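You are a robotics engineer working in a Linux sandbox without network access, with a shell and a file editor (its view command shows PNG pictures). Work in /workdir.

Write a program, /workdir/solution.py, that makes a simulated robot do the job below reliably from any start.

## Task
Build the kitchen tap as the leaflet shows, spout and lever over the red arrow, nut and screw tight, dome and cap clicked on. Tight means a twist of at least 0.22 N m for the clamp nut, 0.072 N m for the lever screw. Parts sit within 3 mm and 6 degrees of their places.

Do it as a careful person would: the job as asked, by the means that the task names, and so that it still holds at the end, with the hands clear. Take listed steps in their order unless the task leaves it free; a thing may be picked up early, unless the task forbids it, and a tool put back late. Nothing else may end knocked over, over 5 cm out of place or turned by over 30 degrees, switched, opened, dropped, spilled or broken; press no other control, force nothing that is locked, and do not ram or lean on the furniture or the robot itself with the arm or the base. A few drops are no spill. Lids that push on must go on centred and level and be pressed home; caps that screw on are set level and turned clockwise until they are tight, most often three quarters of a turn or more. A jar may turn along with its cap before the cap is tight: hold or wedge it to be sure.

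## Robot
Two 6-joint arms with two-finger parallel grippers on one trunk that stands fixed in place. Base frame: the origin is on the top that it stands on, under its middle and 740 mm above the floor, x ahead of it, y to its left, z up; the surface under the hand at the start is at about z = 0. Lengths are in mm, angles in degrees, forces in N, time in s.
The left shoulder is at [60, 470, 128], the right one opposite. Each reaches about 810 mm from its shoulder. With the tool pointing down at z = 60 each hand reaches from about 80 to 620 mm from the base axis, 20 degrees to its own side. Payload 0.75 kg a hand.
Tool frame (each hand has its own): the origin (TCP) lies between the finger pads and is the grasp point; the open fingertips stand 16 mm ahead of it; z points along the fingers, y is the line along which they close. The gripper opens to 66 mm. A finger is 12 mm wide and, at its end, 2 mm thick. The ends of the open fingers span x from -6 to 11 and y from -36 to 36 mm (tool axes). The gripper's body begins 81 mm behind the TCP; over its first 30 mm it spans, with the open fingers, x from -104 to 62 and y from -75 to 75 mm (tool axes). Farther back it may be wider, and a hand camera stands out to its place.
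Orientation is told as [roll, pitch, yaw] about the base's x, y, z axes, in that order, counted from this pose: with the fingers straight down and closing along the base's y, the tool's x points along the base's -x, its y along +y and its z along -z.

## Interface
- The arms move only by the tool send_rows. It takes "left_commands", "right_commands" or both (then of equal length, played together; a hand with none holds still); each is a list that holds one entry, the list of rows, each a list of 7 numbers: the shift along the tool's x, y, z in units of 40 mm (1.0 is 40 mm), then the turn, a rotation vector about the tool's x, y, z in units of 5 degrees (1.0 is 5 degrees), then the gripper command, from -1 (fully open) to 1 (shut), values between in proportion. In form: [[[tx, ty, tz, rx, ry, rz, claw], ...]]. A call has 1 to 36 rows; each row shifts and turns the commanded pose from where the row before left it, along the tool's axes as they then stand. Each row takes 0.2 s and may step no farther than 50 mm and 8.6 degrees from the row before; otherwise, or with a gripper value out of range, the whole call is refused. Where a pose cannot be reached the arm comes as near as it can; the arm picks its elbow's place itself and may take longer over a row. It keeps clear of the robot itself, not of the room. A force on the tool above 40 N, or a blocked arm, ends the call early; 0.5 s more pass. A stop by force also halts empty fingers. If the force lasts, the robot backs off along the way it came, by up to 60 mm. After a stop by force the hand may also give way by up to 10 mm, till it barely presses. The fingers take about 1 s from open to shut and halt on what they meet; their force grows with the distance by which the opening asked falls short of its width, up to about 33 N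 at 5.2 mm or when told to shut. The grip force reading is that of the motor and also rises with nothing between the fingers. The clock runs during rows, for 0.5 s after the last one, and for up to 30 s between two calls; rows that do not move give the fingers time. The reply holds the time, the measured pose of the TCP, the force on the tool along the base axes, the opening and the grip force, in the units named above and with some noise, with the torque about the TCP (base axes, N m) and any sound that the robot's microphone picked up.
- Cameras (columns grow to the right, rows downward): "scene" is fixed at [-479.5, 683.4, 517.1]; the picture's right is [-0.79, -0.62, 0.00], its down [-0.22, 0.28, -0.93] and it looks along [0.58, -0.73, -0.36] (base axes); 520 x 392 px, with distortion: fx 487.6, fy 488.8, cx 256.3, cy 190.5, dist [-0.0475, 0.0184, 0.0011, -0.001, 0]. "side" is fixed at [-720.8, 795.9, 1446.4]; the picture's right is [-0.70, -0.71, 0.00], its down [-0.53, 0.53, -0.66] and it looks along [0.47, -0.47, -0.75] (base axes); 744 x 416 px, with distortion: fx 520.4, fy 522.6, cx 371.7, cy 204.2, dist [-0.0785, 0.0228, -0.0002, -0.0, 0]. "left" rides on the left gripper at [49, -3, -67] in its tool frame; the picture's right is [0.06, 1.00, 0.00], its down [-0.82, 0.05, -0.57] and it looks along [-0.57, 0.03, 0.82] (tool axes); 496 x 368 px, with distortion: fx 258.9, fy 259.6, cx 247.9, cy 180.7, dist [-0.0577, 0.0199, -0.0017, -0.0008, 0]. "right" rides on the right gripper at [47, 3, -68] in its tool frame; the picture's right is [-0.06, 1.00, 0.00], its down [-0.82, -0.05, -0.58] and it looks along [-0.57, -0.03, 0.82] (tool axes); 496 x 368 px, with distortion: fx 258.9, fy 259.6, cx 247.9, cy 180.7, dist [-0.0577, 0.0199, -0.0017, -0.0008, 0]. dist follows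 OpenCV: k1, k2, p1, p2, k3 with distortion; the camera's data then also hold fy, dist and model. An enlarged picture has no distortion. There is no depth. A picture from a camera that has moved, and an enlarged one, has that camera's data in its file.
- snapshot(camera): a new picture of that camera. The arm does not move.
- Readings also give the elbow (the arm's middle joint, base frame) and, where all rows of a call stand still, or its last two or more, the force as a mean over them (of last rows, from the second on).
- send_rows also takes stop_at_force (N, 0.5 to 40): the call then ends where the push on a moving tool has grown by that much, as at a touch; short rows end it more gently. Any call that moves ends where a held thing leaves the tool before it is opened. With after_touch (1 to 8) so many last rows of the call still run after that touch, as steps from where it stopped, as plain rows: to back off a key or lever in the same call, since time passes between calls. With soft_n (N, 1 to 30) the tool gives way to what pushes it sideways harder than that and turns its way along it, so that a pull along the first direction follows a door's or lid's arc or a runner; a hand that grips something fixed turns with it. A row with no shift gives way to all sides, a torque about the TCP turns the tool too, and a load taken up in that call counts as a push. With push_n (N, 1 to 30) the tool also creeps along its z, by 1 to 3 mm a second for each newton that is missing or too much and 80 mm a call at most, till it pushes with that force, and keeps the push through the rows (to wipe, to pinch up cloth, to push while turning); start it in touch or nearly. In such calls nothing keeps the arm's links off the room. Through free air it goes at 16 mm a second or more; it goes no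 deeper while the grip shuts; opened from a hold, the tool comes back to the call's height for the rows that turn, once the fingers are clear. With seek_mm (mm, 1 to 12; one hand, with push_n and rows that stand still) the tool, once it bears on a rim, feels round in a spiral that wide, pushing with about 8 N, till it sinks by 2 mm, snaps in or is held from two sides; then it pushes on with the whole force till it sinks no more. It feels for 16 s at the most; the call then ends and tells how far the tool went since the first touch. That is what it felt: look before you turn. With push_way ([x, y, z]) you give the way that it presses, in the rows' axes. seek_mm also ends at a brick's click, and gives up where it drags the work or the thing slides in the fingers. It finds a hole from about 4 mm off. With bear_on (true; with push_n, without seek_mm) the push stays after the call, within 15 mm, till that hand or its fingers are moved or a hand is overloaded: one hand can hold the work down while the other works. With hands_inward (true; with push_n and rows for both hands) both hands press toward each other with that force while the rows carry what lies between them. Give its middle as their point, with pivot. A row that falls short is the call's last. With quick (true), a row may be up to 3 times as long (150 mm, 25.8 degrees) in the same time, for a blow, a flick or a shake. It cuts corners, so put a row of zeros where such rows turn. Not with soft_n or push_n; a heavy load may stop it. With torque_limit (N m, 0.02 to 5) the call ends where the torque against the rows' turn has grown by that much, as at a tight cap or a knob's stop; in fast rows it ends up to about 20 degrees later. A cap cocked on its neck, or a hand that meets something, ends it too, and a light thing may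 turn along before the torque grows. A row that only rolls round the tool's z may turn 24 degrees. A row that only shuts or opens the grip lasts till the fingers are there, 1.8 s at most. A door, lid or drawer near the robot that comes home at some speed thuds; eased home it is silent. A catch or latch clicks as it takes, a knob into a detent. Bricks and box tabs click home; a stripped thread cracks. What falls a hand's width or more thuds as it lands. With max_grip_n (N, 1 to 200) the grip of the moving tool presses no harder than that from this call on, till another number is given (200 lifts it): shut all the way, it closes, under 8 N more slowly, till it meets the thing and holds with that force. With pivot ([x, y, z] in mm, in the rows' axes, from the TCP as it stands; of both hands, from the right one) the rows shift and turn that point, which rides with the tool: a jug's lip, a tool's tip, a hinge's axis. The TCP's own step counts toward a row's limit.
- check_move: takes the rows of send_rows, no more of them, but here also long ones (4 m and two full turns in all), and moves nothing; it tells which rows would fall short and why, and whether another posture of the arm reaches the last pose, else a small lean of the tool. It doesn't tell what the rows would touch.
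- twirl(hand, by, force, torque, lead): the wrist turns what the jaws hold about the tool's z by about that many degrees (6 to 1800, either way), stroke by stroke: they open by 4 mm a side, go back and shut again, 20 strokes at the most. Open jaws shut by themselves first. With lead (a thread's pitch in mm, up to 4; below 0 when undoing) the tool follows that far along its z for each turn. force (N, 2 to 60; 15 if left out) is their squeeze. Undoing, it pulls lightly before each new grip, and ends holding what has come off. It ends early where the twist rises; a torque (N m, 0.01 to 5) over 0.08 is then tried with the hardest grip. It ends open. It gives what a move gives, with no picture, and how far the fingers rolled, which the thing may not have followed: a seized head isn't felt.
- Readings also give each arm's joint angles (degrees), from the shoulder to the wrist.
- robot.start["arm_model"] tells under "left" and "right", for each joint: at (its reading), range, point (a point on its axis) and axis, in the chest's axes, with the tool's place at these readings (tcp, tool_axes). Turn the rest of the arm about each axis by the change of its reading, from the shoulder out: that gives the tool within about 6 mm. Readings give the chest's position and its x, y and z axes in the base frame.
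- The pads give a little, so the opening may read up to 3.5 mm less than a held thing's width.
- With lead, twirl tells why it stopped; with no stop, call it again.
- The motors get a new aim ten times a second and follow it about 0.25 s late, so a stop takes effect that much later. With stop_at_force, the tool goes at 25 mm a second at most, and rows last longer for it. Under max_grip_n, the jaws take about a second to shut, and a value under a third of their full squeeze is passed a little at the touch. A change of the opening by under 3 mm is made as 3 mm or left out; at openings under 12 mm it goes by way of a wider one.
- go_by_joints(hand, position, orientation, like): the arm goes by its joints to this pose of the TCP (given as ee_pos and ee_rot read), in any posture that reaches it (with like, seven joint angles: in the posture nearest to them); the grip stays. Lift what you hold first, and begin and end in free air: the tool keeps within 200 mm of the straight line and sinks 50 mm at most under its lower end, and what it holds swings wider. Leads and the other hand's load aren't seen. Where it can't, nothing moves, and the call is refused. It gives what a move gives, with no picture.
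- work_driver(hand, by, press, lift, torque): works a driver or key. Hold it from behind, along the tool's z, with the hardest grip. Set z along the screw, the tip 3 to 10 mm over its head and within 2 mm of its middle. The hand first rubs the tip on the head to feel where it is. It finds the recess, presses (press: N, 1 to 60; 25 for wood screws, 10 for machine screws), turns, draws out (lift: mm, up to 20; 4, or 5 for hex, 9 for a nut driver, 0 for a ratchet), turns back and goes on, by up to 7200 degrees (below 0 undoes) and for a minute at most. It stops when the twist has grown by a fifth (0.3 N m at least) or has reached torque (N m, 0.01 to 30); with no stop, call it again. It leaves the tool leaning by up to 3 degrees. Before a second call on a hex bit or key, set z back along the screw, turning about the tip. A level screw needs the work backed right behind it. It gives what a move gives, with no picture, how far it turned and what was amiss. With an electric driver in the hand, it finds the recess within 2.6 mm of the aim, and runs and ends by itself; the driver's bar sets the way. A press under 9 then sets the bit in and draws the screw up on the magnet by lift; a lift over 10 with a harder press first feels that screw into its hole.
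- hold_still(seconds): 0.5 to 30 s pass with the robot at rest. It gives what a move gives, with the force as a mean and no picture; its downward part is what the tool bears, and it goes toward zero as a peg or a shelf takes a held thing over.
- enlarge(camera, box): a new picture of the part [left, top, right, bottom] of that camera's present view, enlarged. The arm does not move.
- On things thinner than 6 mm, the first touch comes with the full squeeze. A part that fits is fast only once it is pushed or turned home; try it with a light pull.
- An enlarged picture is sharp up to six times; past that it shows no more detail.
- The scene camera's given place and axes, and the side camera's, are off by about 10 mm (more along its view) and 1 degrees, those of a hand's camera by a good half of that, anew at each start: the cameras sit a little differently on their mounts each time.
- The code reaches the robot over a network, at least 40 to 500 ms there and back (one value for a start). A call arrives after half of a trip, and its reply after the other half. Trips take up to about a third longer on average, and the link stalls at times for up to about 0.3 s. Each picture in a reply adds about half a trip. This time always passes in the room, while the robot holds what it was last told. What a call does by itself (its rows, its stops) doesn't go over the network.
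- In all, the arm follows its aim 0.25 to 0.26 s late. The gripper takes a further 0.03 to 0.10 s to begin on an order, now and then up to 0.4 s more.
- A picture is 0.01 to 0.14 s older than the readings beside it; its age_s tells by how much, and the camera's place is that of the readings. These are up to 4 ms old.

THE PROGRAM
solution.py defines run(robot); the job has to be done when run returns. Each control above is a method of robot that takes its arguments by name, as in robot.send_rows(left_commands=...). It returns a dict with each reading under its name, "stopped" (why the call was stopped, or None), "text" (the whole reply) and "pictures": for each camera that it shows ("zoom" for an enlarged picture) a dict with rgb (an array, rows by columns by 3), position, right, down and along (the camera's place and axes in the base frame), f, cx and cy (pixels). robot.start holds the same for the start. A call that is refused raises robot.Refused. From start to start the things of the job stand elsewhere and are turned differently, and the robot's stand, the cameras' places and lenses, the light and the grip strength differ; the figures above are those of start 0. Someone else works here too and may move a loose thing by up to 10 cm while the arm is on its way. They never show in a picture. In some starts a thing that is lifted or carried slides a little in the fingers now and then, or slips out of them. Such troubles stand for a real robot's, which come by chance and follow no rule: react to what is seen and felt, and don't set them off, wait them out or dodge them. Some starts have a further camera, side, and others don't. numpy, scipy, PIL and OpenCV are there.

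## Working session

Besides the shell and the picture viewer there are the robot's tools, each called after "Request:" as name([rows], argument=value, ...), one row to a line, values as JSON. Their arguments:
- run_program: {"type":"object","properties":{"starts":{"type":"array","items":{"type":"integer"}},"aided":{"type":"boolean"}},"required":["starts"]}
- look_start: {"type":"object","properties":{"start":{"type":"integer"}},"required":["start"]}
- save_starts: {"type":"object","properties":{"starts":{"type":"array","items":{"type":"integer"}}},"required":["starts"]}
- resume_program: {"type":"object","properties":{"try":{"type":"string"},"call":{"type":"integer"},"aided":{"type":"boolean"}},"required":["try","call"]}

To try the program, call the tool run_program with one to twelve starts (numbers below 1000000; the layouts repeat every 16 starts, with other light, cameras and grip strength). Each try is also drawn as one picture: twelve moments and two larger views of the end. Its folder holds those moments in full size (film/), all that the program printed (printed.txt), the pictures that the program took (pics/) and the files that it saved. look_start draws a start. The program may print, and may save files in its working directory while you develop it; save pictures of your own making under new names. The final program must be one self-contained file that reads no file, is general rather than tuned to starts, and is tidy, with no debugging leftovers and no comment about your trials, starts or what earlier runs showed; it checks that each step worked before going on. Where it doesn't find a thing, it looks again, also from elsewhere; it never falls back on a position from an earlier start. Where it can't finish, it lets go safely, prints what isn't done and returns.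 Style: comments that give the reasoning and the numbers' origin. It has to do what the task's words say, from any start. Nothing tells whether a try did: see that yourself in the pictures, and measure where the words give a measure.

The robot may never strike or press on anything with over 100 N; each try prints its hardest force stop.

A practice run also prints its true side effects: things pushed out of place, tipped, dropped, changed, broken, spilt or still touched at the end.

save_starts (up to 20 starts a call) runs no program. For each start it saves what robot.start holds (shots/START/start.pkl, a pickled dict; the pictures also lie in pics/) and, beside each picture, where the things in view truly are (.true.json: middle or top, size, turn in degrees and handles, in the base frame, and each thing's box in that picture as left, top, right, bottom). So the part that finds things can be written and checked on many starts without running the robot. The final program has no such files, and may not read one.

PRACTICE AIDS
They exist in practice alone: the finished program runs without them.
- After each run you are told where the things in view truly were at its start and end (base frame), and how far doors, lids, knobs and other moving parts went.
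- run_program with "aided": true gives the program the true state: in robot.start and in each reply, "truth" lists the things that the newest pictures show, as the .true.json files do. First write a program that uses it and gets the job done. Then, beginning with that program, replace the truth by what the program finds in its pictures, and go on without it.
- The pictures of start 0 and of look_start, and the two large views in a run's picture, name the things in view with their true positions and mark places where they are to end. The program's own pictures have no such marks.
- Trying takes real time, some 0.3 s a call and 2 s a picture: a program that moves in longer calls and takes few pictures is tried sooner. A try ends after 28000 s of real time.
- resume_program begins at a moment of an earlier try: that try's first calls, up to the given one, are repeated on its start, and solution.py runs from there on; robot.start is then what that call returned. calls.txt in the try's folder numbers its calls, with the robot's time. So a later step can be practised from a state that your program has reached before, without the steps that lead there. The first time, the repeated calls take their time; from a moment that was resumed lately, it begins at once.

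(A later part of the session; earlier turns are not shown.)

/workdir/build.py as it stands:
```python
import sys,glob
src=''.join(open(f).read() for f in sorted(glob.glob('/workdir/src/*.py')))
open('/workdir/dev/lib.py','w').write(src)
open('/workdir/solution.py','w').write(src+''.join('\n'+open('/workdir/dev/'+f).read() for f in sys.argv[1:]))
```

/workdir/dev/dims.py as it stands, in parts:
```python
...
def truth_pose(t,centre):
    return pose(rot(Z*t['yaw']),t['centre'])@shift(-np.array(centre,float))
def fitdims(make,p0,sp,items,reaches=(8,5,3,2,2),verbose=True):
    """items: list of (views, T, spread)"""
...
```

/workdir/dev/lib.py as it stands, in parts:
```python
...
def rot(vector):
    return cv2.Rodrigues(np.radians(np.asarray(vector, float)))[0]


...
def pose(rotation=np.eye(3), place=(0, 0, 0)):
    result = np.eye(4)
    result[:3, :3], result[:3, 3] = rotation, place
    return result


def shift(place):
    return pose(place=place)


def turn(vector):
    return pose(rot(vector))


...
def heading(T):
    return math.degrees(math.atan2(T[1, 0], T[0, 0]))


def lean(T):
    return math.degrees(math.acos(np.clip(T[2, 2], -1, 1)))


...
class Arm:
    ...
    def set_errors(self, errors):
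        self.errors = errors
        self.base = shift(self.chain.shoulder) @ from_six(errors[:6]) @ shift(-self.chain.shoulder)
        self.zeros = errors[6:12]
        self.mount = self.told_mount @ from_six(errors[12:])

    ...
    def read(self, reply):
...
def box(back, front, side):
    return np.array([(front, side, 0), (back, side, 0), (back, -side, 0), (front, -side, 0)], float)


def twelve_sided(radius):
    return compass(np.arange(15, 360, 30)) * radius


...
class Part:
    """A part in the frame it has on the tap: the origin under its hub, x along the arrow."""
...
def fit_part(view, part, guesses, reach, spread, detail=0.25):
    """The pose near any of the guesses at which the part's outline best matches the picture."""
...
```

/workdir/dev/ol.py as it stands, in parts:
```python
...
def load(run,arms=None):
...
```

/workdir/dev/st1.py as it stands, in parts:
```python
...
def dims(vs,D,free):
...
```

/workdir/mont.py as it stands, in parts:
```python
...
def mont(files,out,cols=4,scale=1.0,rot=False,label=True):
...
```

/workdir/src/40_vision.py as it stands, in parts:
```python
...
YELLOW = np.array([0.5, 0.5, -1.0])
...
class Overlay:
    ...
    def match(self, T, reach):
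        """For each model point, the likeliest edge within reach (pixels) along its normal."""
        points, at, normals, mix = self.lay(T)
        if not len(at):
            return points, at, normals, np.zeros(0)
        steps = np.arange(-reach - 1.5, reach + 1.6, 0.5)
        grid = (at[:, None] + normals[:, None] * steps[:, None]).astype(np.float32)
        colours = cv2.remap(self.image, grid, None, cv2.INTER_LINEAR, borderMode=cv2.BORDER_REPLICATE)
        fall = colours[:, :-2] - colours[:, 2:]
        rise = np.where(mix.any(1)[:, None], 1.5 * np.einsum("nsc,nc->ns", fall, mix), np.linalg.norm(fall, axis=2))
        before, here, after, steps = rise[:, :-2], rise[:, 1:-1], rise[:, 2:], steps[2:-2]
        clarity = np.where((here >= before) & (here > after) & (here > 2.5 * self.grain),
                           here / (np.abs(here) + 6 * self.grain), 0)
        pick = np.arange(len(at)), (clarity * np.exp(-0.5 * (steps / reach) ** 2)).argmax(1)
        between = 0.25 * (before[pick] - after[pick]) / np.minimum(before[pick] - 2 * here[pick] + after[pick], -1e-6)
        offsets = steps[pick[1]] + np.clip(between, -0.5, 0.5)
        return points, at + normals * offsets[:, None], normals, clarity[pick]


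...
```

View /workdir/v/m.png

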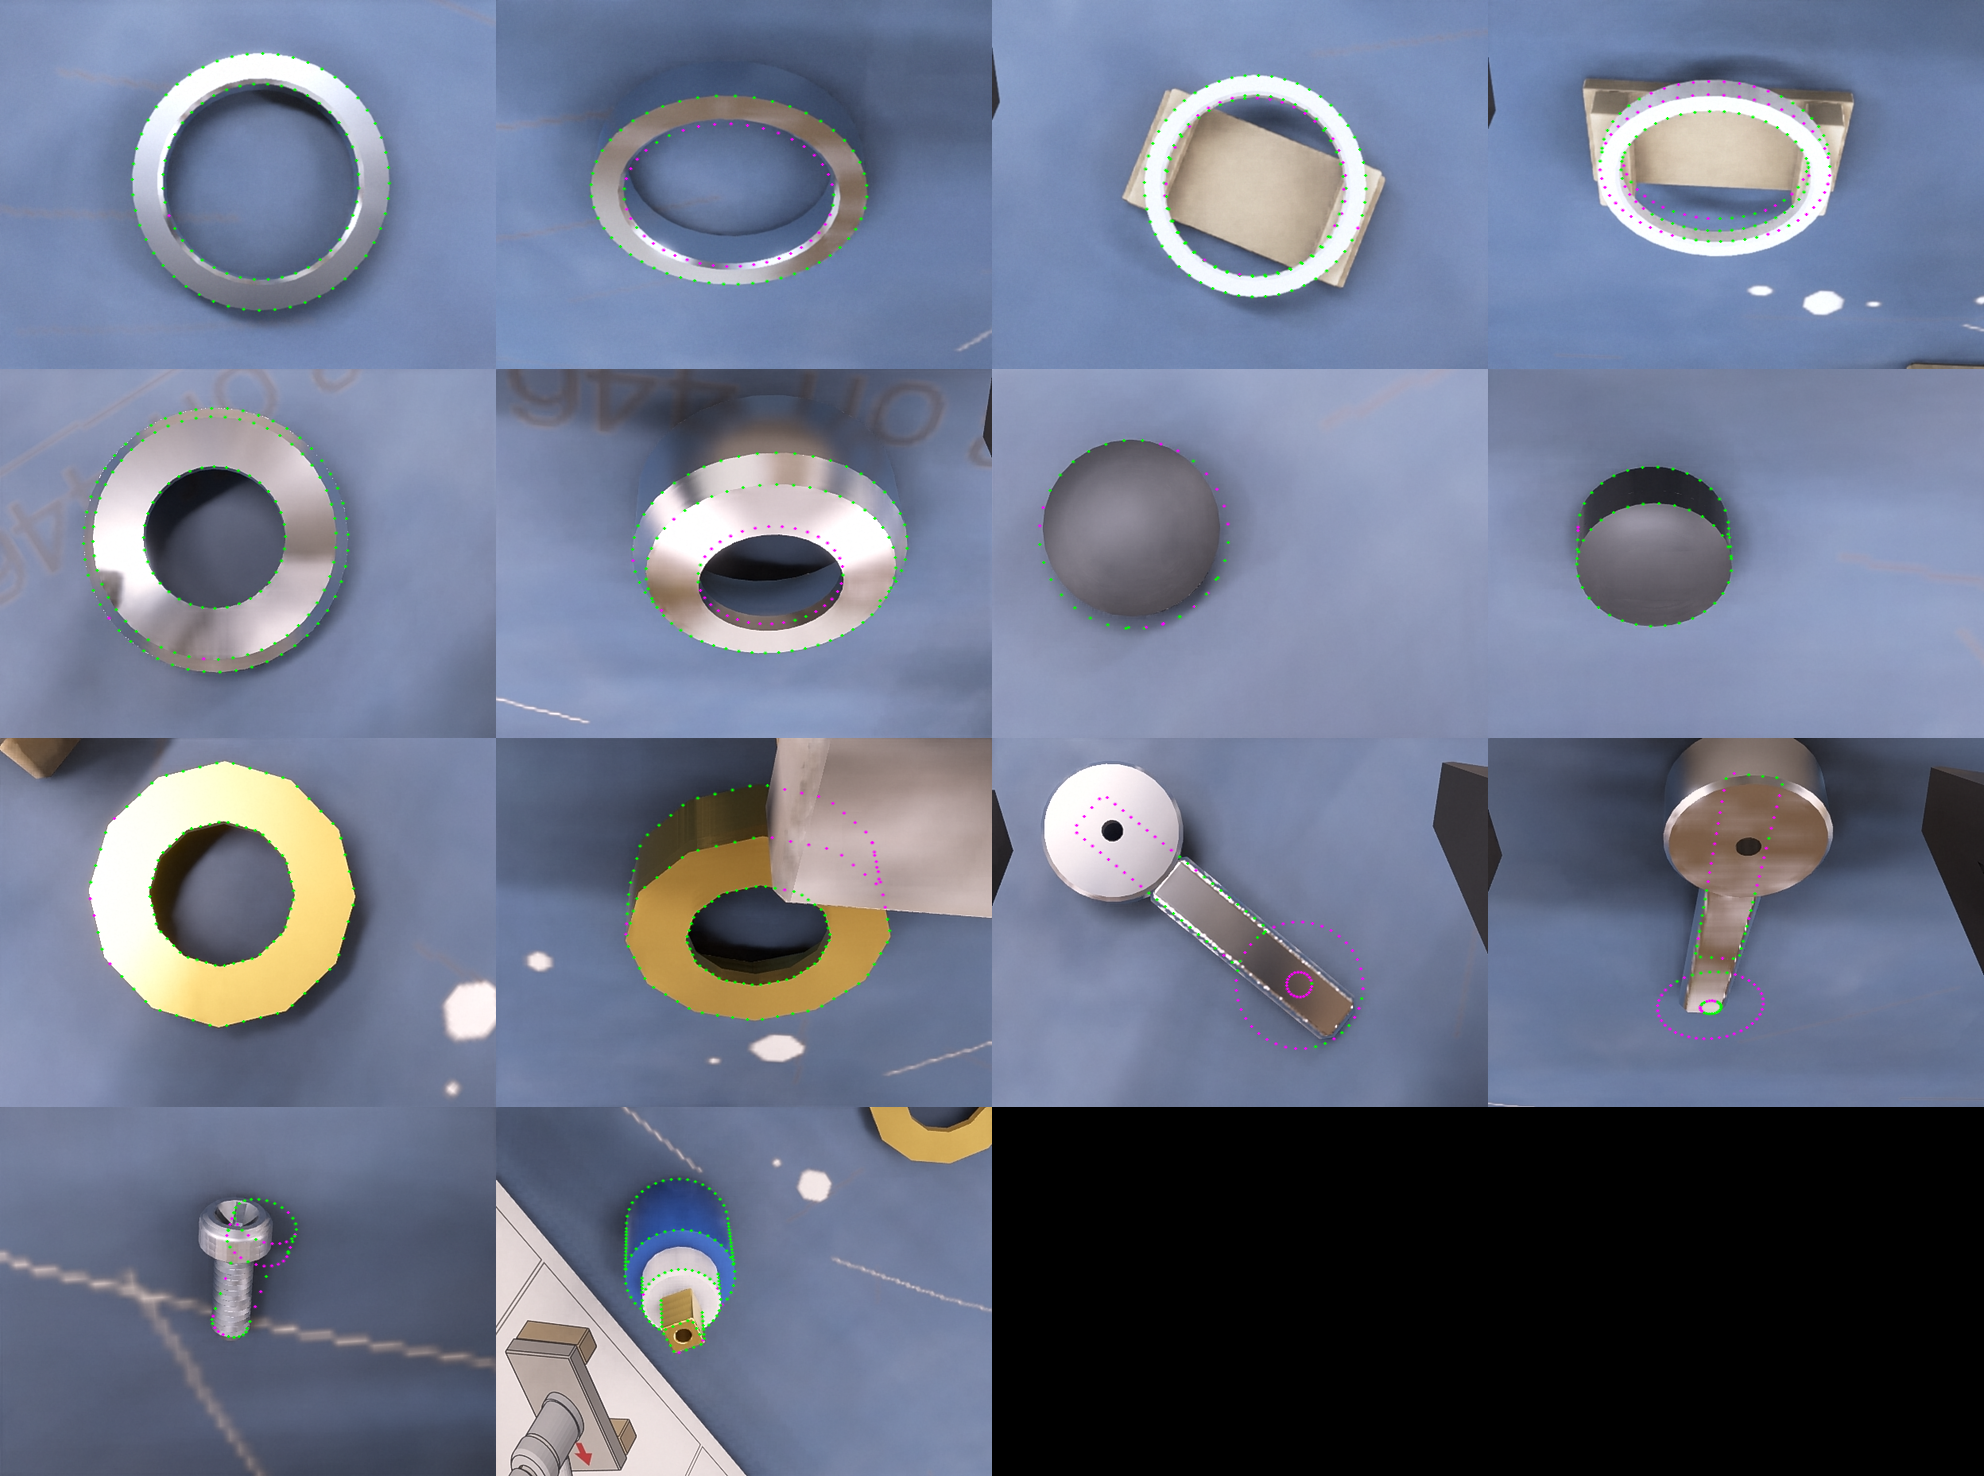

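```bash
cd /workdir && export OMP_NUM_THREADS=1; python3 - <<'EOF'
p='src/40_vision.py'; s=open(p).read()
s=s.replace("steps = np.arange(-reach - 1.5, reach + 1.6, 0.5)","steps = np.arange(-reach - 3.5, reach + 3.6, 0.5)")
s=s.replace('''        before, here, after, steps = rise[:, :-2], rise[:, 1:-1], rise[:, 2:], steps[2:-2]
        clarity = np.where((here >= before) & (here > after) & (here > 2.5 * self.grain),
                           here / (np.abs(here) + 6 * self.grain), 0)
''','''        before, here, after, steps = rise[:, 4:-6], rise[:, 5:-5], rise[:, 6:-4], steps[6:-6]
        sharp = here - np.minimum(rise[:, :-10], rise[:, 10:]).clip(0)  # a shadow's slope goes on to both sides
        clarity = np.where((here >= before) & (here > after) & (sharp > 2.5 * self.grain) & (sharp > 0.3 * here),
                           sharp / (np.abs(sharp) + 8 * self.grain), 0)
''')
open(p,'w').write(s)
EOF
python3 build.py
cat > /tmp/d.py <<'EOF'
import sys; sys.path.insert(0,"/workdir/dev")
from dims import *
import json
L,arms,vs=load('runs/004_start15'); E,stand=pickle.load(open('/tmp/cal15.pkl','rb'))
for k in E: arms[k].set_errors(E[k])
V={int(os.path.basename(v.file)[:3]):v for v in vs}
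tr={t['name']:t for t in json.load(open('shots/15/pics/000_side.true.json'))['things']}
P=Prism; flat=[.3,.3,20,8,8,.3]; ims=[]
def go(make,p,sp,views,T,spread=flat,reach=15):
    T=shift([-3,1.3,0])@T
    fs=[fit_part(V[k],make(*p),[shift(T[:3,3])@turn(Z*a)@shift(-T[:3,3])@T for a in range(0,360,10)],reach,spread,.1 if make(*p).name=='screw' else .25) for k in views]
    print([np.r_[f.pose[:3,3],lean(f.pose),heading(f.pose),f.share] for f in fs])
    p,Ts,im=fitdims(make,p,sp,[([V[k]],f.pose,spread) for k,f in zip(views,fs)],(5,3,2,2)); ims.extend(im); print('   ',[np.r_[T[:3,3],lean(T),heading(T)] for T in Ts])
go(lambda a,b,c,g:Part('base',P(a,0,10,'top'),P(b,9.5,10,'top',hole=True),P(c,0,g,'top',hole=True)),[27.9,22.5,21.3,9.4],1,[7,13],truth_pose(tr['base ring'],[0,0,5]))
go(lambda a,b,h:Part('slip',P(a,0,h,'top foot'),P(b,0,h,'top foot',hole=True)),[25.9,21.3,5],1,[19,25],truth_pose(tr['slip ring'],[0,0,2.7]))
go(lambda a,b,c,h,g:Part('dome',P(a,0,g,'top'),P(b,0,h,'top'),P(c,0,25,'top',hole=True)),[28,24.7,14.4,23,17.8],2,[56,62],truth_pose(tr['dome cover'],[0,0,12]))
go(lambda a,h:Part('cap',P(a,0,h,'top foot sides')),[11,8.5],1,[68,74],truth_pose(tr['lever cap'],[0,0,5]))
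go(lambda a,b,h:Part('nut',P(twelve_sided(a),0,h,'top foot sides',YELLOW),P(twelve_sided(b),0,h,'top',hole=True)),[24.3,13.3,14],1,[80,86],truth_pose(tr['clamp nut'],[0,0,7]))
go(lambda a,b,x0,x1,w,z1:Part('lever',P(a,0,18,'top'),P(box(x0,x1,w),z1-8,z1,'top'),P(b,0,18,'top',hole=True)),[17.6,2.7,18,84,7,14],[2,.3,2,2,2,2],[92,98],pose(rot(Z*-2)@rot(Y*6),tr['tap lever']['centre'])@shift([-33,0,-9]),[2,2,20,8,8,.3])
go(lambda a,b,h,l:Part('screw',P(a,0,h,'top foot sides'),P(b,-l,0,'foot sides')),[4.3,2.3,3.5,14],1,[104],pose(rot(Z*(153))@rot(Y*80),tr['lever screw']['centre'])@shift([0,0,5]),[20,1,1,.3,8,8])
tube=lambda z,a:shift(Z*z)@turn(Y*(90-a))
go(lambda a,b,h,r,z,an:Part('spout',P(a,0,h,'top'),P(r,35,160,'sides',frame=tube(z,an)),P(b,0,h,'top',hole=True)),[25.9,21.3,48,9,20,18],[1,1,4,1,.1,.1],[30],pose(rot(Z*(56))@rot(Y*14),tr['tap spout']['centre'])@shift([-83,0,-42.5]),[2,2,20,8,8,.3])
mont(ims,'v/m.png')
EOF
python3 /tmp/d.py
```

```text
[array([374.62, 206.29,   0.05,   0.01,  74.73,   0.93]), array([375.76, 206.08,  -0.53,   0.15, -39.26,   0.57])]
base [28.08 22.6  21.5   9.15] dpose [ 0.02  0.02  3.05 -0.03  0.01 -0.03  0.11 -0.04  0.01 -0.26 -0.19  0.43] med 0.13
    [array([374.6 , 206.27,   0.02,   0.03,  77.79]), array([375.44, 206.09,  -0.11,   0.16, -39.25])]
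[array([210.8 , 271.77,  12.33,   0.02, 154.05,   0.59]), array([ 211.43,  271.65,   11.74,    0.35, -164.19,    0.52])]
slip [26.24 21.47  3.85] dpose [ 0.    0.03  0.02  0.05  0.03 -0.01  0.07  1.23 -1.9   0.11 -0.02  1.18] med 0.34
    [array([210.74, 271.77,  12.31,   0.05, 154.07]), array([ 211.32,  271.64,   12.92,    0.91, -166.08])]
[array([ 181.  , -149.08,   -0.01,    0.07, -108.55,    0.74]), array([ 180.32, -149.47,   -1.08,    0.16,  104.09,    0.82])]
dome [27.77 24.79 14.28 22.98 17.88] dpose [ 0.06  0.27 -0.37 -0.09  0.02 -0.15  0.01 -0.11 -0.1   0.06  0.35  0.22] med 0.12
    [array([ 181.05, -149.01,   -0.15,    0.33, -108.91]), array([ 179.97, -149.5 ,   -0.86,    0.23,  103.99])]
[array([ 215.77, -426.77,   -0.  ,    0.01,    2.88,    0.88]), array([ 214.05, -427.77,   -1.12,    0.05,  -38.56,    1.  ])]
cap [10.89  8.45] dpose [-0.   -0.   -2.6  -0.02 -0.   -0.    0.09 -0.02  0.06  0.01  0.04  0.  ] med 0.11
    [array([ 215.75, -426.77,   -0.01,    0.01,    0.28]), array([ 214.09, -427.74,   -1.12,    0.14,  -38.49])]
[array([373.76, -56.76,   0.56,   0.08, 172.3 ,   0.82]), array([372.72, -56.85,  -0.  ,   0.33,  22.24,   0.75])]
nut [24.46 13.36 13.91] dpose [ 0.02 -0.06 -0.16  0.06  0.02  0.06  0.1   0.13  0.04  0.16  0.02 -0.09] med 0.07
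    [array([373.7 , -56.77,   0.62,   0.12, 172.14]), array([372.86, -56.77,  -0.09,   0.26,  22.28])]
[array([ 414.77, -374.57,    1.5 ,    7.88,   -1.64,    0.75]), array([ 414.38, -375.26,    0.42,    5.5 ,   -2.24,    0.78])]
lever [17.63  2.82 18.52 83.34  6.52 14.32] dpose [ 0.14 -1.    0.28  0.27  0.03 -0.02 -0.09  0.05  0.49 -0.03 -0.04  0.03] med 0.18
    [array([ 415.03, -374.54,    1.44,    6.88,   -1.36]), array([ 414.36, -375.3 ,    0.44,    5.55,   -1.75])]
[array([ 335.78, -207.87,    2.33,   79.91,  173.02,    0.55])]
screw [ 4.31  2.3   3.42 13.87] dpose [-0.21  0.74 -0.    0.    0.01 -0.01] med 0.13
    [array([ 335.8 , -207.88,    2.32,   80.65,  172.84])]
[array([  9.1 , 136.18,   6.59,  13.4 ,  56.11,   0.84])]
spout [25.8  21.16 48.22  9.   20.   18.  ] dpose [-0.95  0.28 -0.12 -0.18 -0.72 -0.  ] med 0.1
    [array([  9.6 , 135.64,   6.65,  13.82,  55.98])]
```

View /workdir/v/m.png

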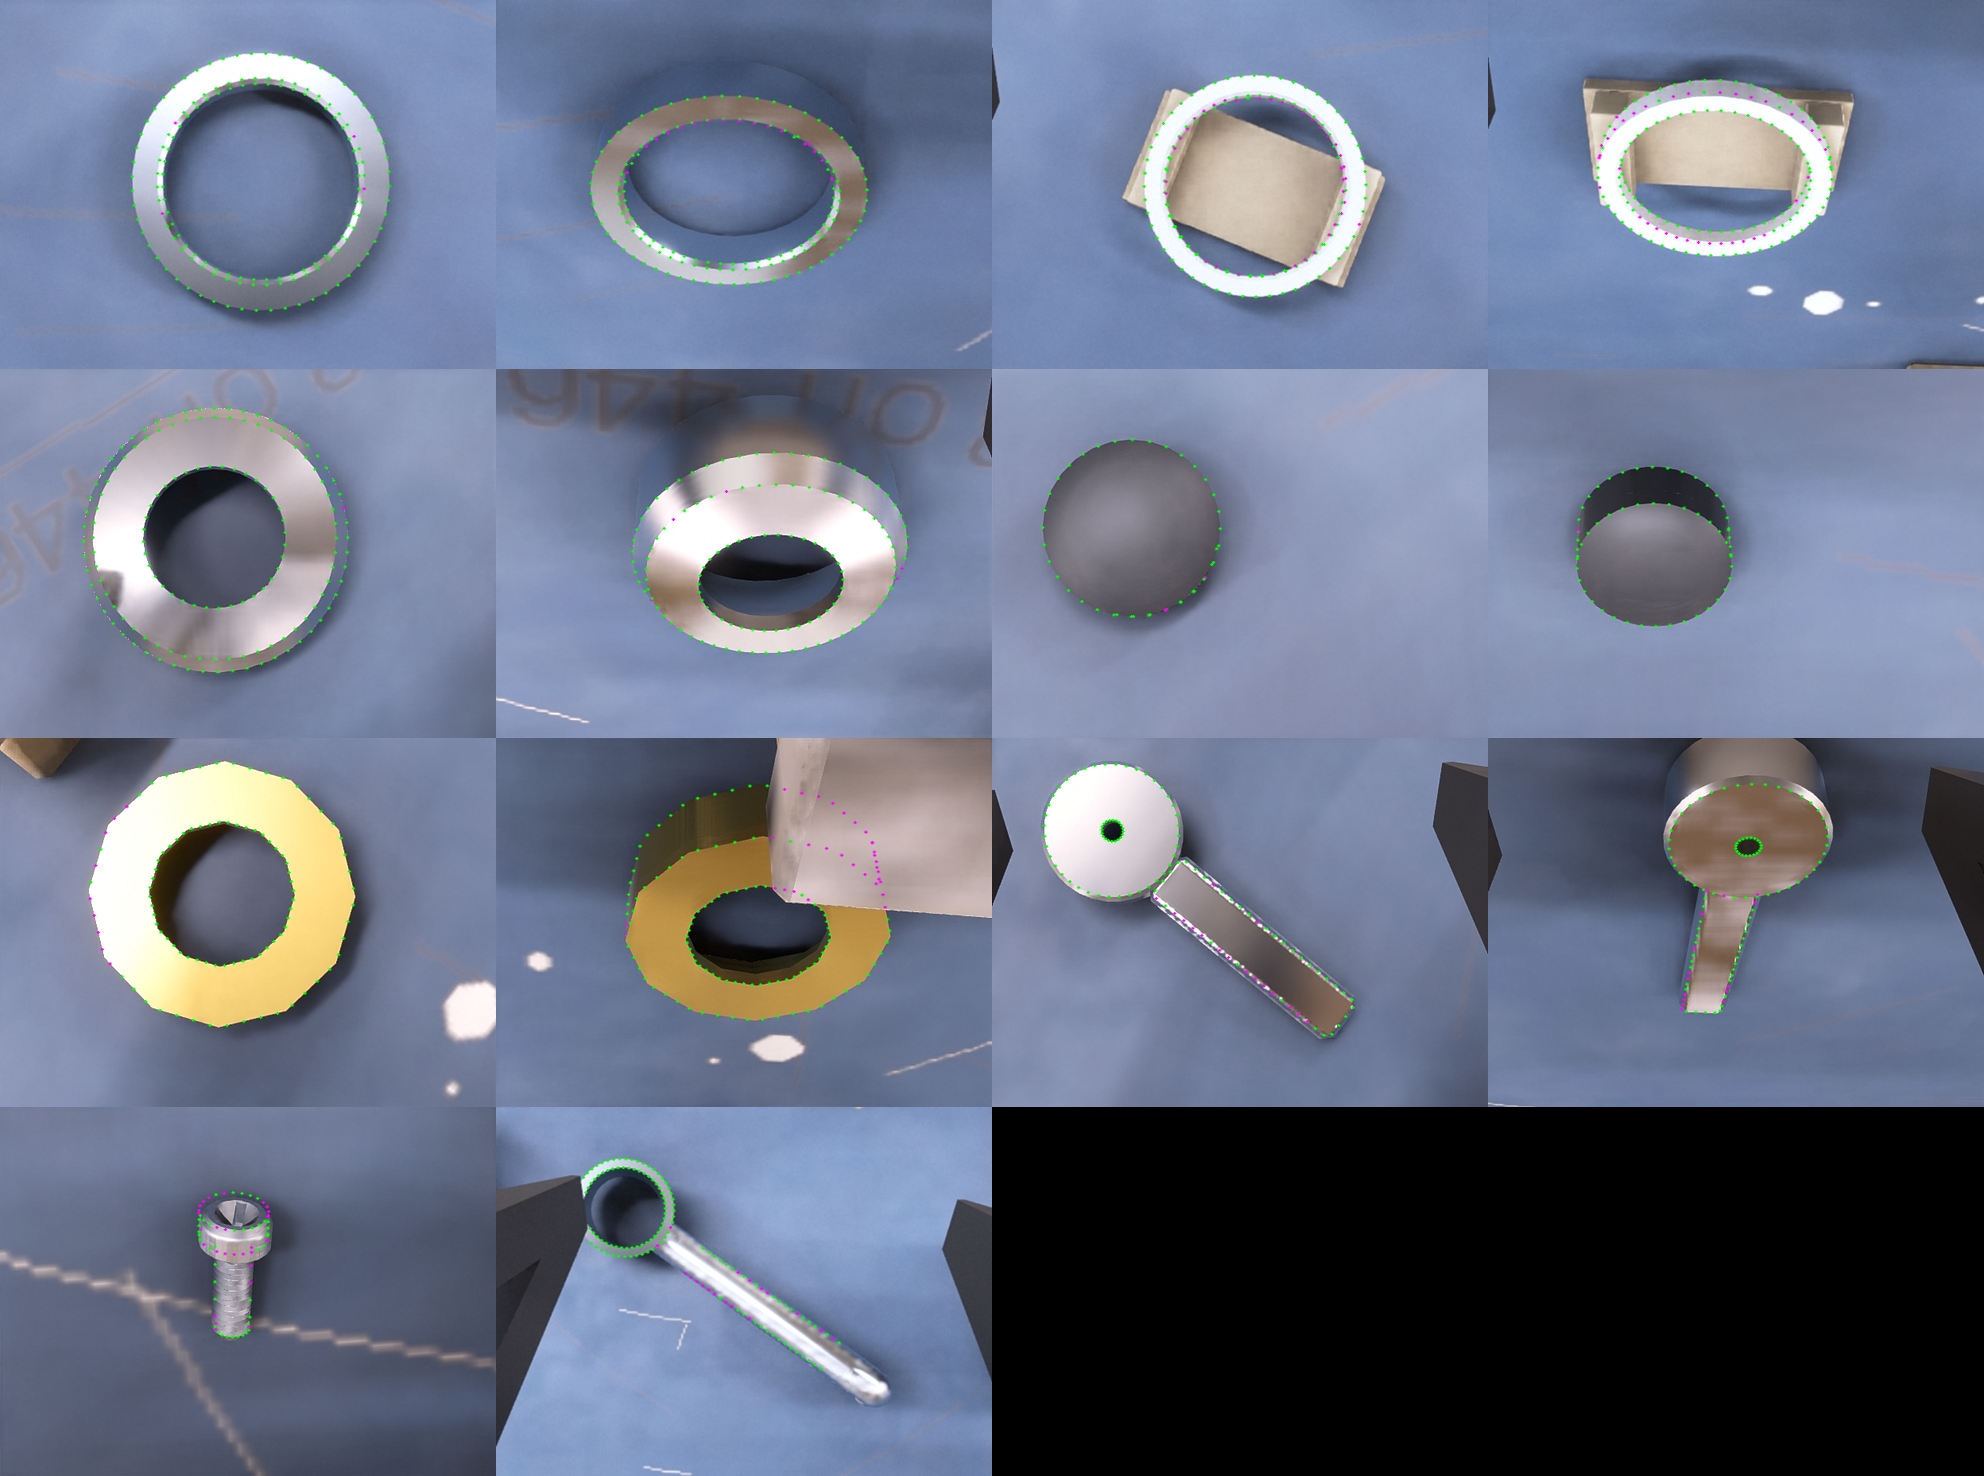

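```bash
cd /workdir
cat runs/009_start15/o.txt | cut -c1-170; cat dev/e4.py; head -60 runs/008_start15/printed.txt | cut -c1-200
```

```text
a [ 2.9  0.7 17.7] cmd [ 0.  0. 30.] F [ 9. -0.  2.] rot [0.1 1.4 0.4] 4.0
joints [ 2.6  0.4 16.5] cmd [ 0.  0. 30.] F [9. 0. 3.] rot [ 0.1  1.6 -0. ] 4.8
ght_force: [3.7, 2.1, 3.6]
right_moment: [-0.08, 0.04, 0.0]
right_width: 66.0
right_grasp_force: 0.0
right_joint angles: [40.8, -30.3, 0.0, 104.1, 0.0, 106.5, 40.7]
right_elbow: [-16.1, -534.9, 417.0]
chest position: [-0.0, -0.1, 128.1]
chest axes: [[1.0, 0.0, 0.0], [0.0, 1.0, 0.0], [0.0, 0.0, 1.0]]
arr [  1.3   0.1 -22.6] cmd [0. 0. 0.] F [12.  1.  2.] rot [ 0.1  3.  -0. ] 5.5
pulse 1 1 [0.1 0.1 0.1 0.1 0.1 0.8 1.1] [  1.2   1.1 -22.6]
pulse 1 -1 [ 1.1  0.2  0.  -0.6 -0.7 -2.1 -2.7] [  1.4  -2.7 -23.6]
pulse 1 1 [-2.7 -1.8 -1.6 -0.1  0.7  0.7  1. ] [  1.2   1.  -23.7]
pulse 1 -1 [ 1.  -0.2 -0.3 -0.4 -1.2 -1.6 -2. ] [  0.9  -2.  -23.5]
pulse 0 1 [0.9 0.9 1.4 2.  1.4 1.9 2.1] [  2.1  -1.6 -20.1]
pulse 0 -1 [2.1 1.  0.9 0.6 0.4 0.9 0.5] [  0.5  -1.2 -21.1]
pulse 0 1 [0.5 0.6 1.2 1.5 1.6 1.3 1.5] [  1.5  -0.3 -16.7]
pulse 0 -1 [ 1.5  1.2  0.8  0.  -0.3 -0.6 -1.1] [ -1.1  -0.2 -21.8]
degauss [ -2.   -0.5 -16.7] [  0.2   0.3 -14. ]
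degauss [  4.6   0.2 -21.5] [  0.6  -1.  -23. ]
degauss [ -1.3  -2.  -20.1] [  0.7  -0.1 -16.6]
degauss [  1.4  -2.7 -12.7] [  0.1  -0.9 -16.3]
degauss [-1.3  2.  -7. ] [-0.3  0.5 -9.4]
degauss [  2.5   0.6 -23.3] [  1.    0.3 -23. ]
degauss [ -2.    0.8 -18.7] [  0.3   0.1 -15.4]
degauss [  1.4   0.3 -20.1] [  1.4  -0.8 -18.2]
degauss [ -0.5  -2.5 -14.7] [ 0.7 -0.  -9.1]
degauss [ 0.9 -3.7 -9.8] [ -0.4   0.5 -16. ]
jdegauss [ -0.6   2.1 -13.8] [ -0.7   0.8 -13.5] cmd [0. 0. 0.] F [-3. -0. -1.] rot [ 0.   1.8 -0.1] 110.8
jdegauss [ -0.3   0.1 -14.8] [ -0.1   0.9 -17.4] cmd [0. 0. 0.] F [6. 0. 2.] rot [ 0.1  2.4 -0.2] 115.6
jdegauss [  3.    1.3 -22.4] [  0.3   0.5 -14.8] cmd [0. 0. 0.] F [2. 1. 0.] rot [ 0.1  1.9 -0.2] 120.3
jdegauss [ -0.4   0.9 -10.1] [ -0.6   1.4 -11. ] cmd [0. 0. 0.] F [-6. -0. -4.] rot [ 0.   1.5 -0.1] 125.1
jdegauss [-1.1  0.6 -6.4] [ -0.2   0.  -14.4] cmd [0. 0. 0.] F [8. 1. 1.] rot [ 0.1  1.9 -0.2] 129.9
jdegauss [ -1.7  -1.7 -15.1] [ -0.5  -0.9 -17.7] cmd [0. 0. 0.] F [6. 0. 1.] rot [ 0.   2.2 -0.1] 134.6
jdegauss [  1.2   2.3 -22.5] [ -1.7   0.4 -10.3] cmd [0. 0. 0.] F [-2.  1. -1.] rot [ 0.1  1.6 -0.2] 139.4
jdegauss [-0.2 -0.9 -7.9] [ -1.4   0.2 -12.5] cmd [0. 0. 0.] F [ 0.  0. -1.] rot [0.1 1.7 0.1] 144.1
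jdegauss [-2.6  0.9 -7.6] [ -0.4  -0.9 -16.8] cmd [0. 0. 0.] F [ 8. -1.  3.] rot [-0.   2.2  0.1] 148.9
jdegauss [ -0.3  -2.3 -14.5] [ -1.3  -0.2 -16. ] cmd [0. 0. 0.] F [-3. -1. -3.] rot [ 0.1  2.  -0.1] 153.6
def main(robot):
    L=Arm(robot,'left'); R=Arm(robot,'right')
    R.go([200,-350,300],ori(0))
    L.go([275,30,190],ori(-50),still=3)
    q=L.ch.ik(L.cp,L.cR,L.q); D=[]
    for st,n,rows in [(.1,14,1),(-.1,26,1),(.1,26,1),(-.3,12,1),(.3,12,1),(-1,4,1),(1,4,1),(-1,4,5),(1,4,5),(0,3,5)]:
        for i in range(n):
            rr=[]
            for k in range(rows):
                q=q+st/rows*np.array([1,-1,1,1,1,1]); p,Q,_=L.ch.fk(q); rr+=L.rows(p,Q)
            L.send(rr)
            D.append([st,*q,*L.ch.ik(L.p,L.R,L.q),*L.F,*L.r['left_moment']])
    np.save('d.npy',D)
  >> ["stopped in row 5 (left hand): the force on the tool changed by as much as was asked; the commanded pose now lies on the row's line, as far along as the tool got"]
STOP stopped in row 5 (left hand): the force on the tool changed by as much as was asked; the commanded pose now lies on the row's line, as far along as the tool got
```

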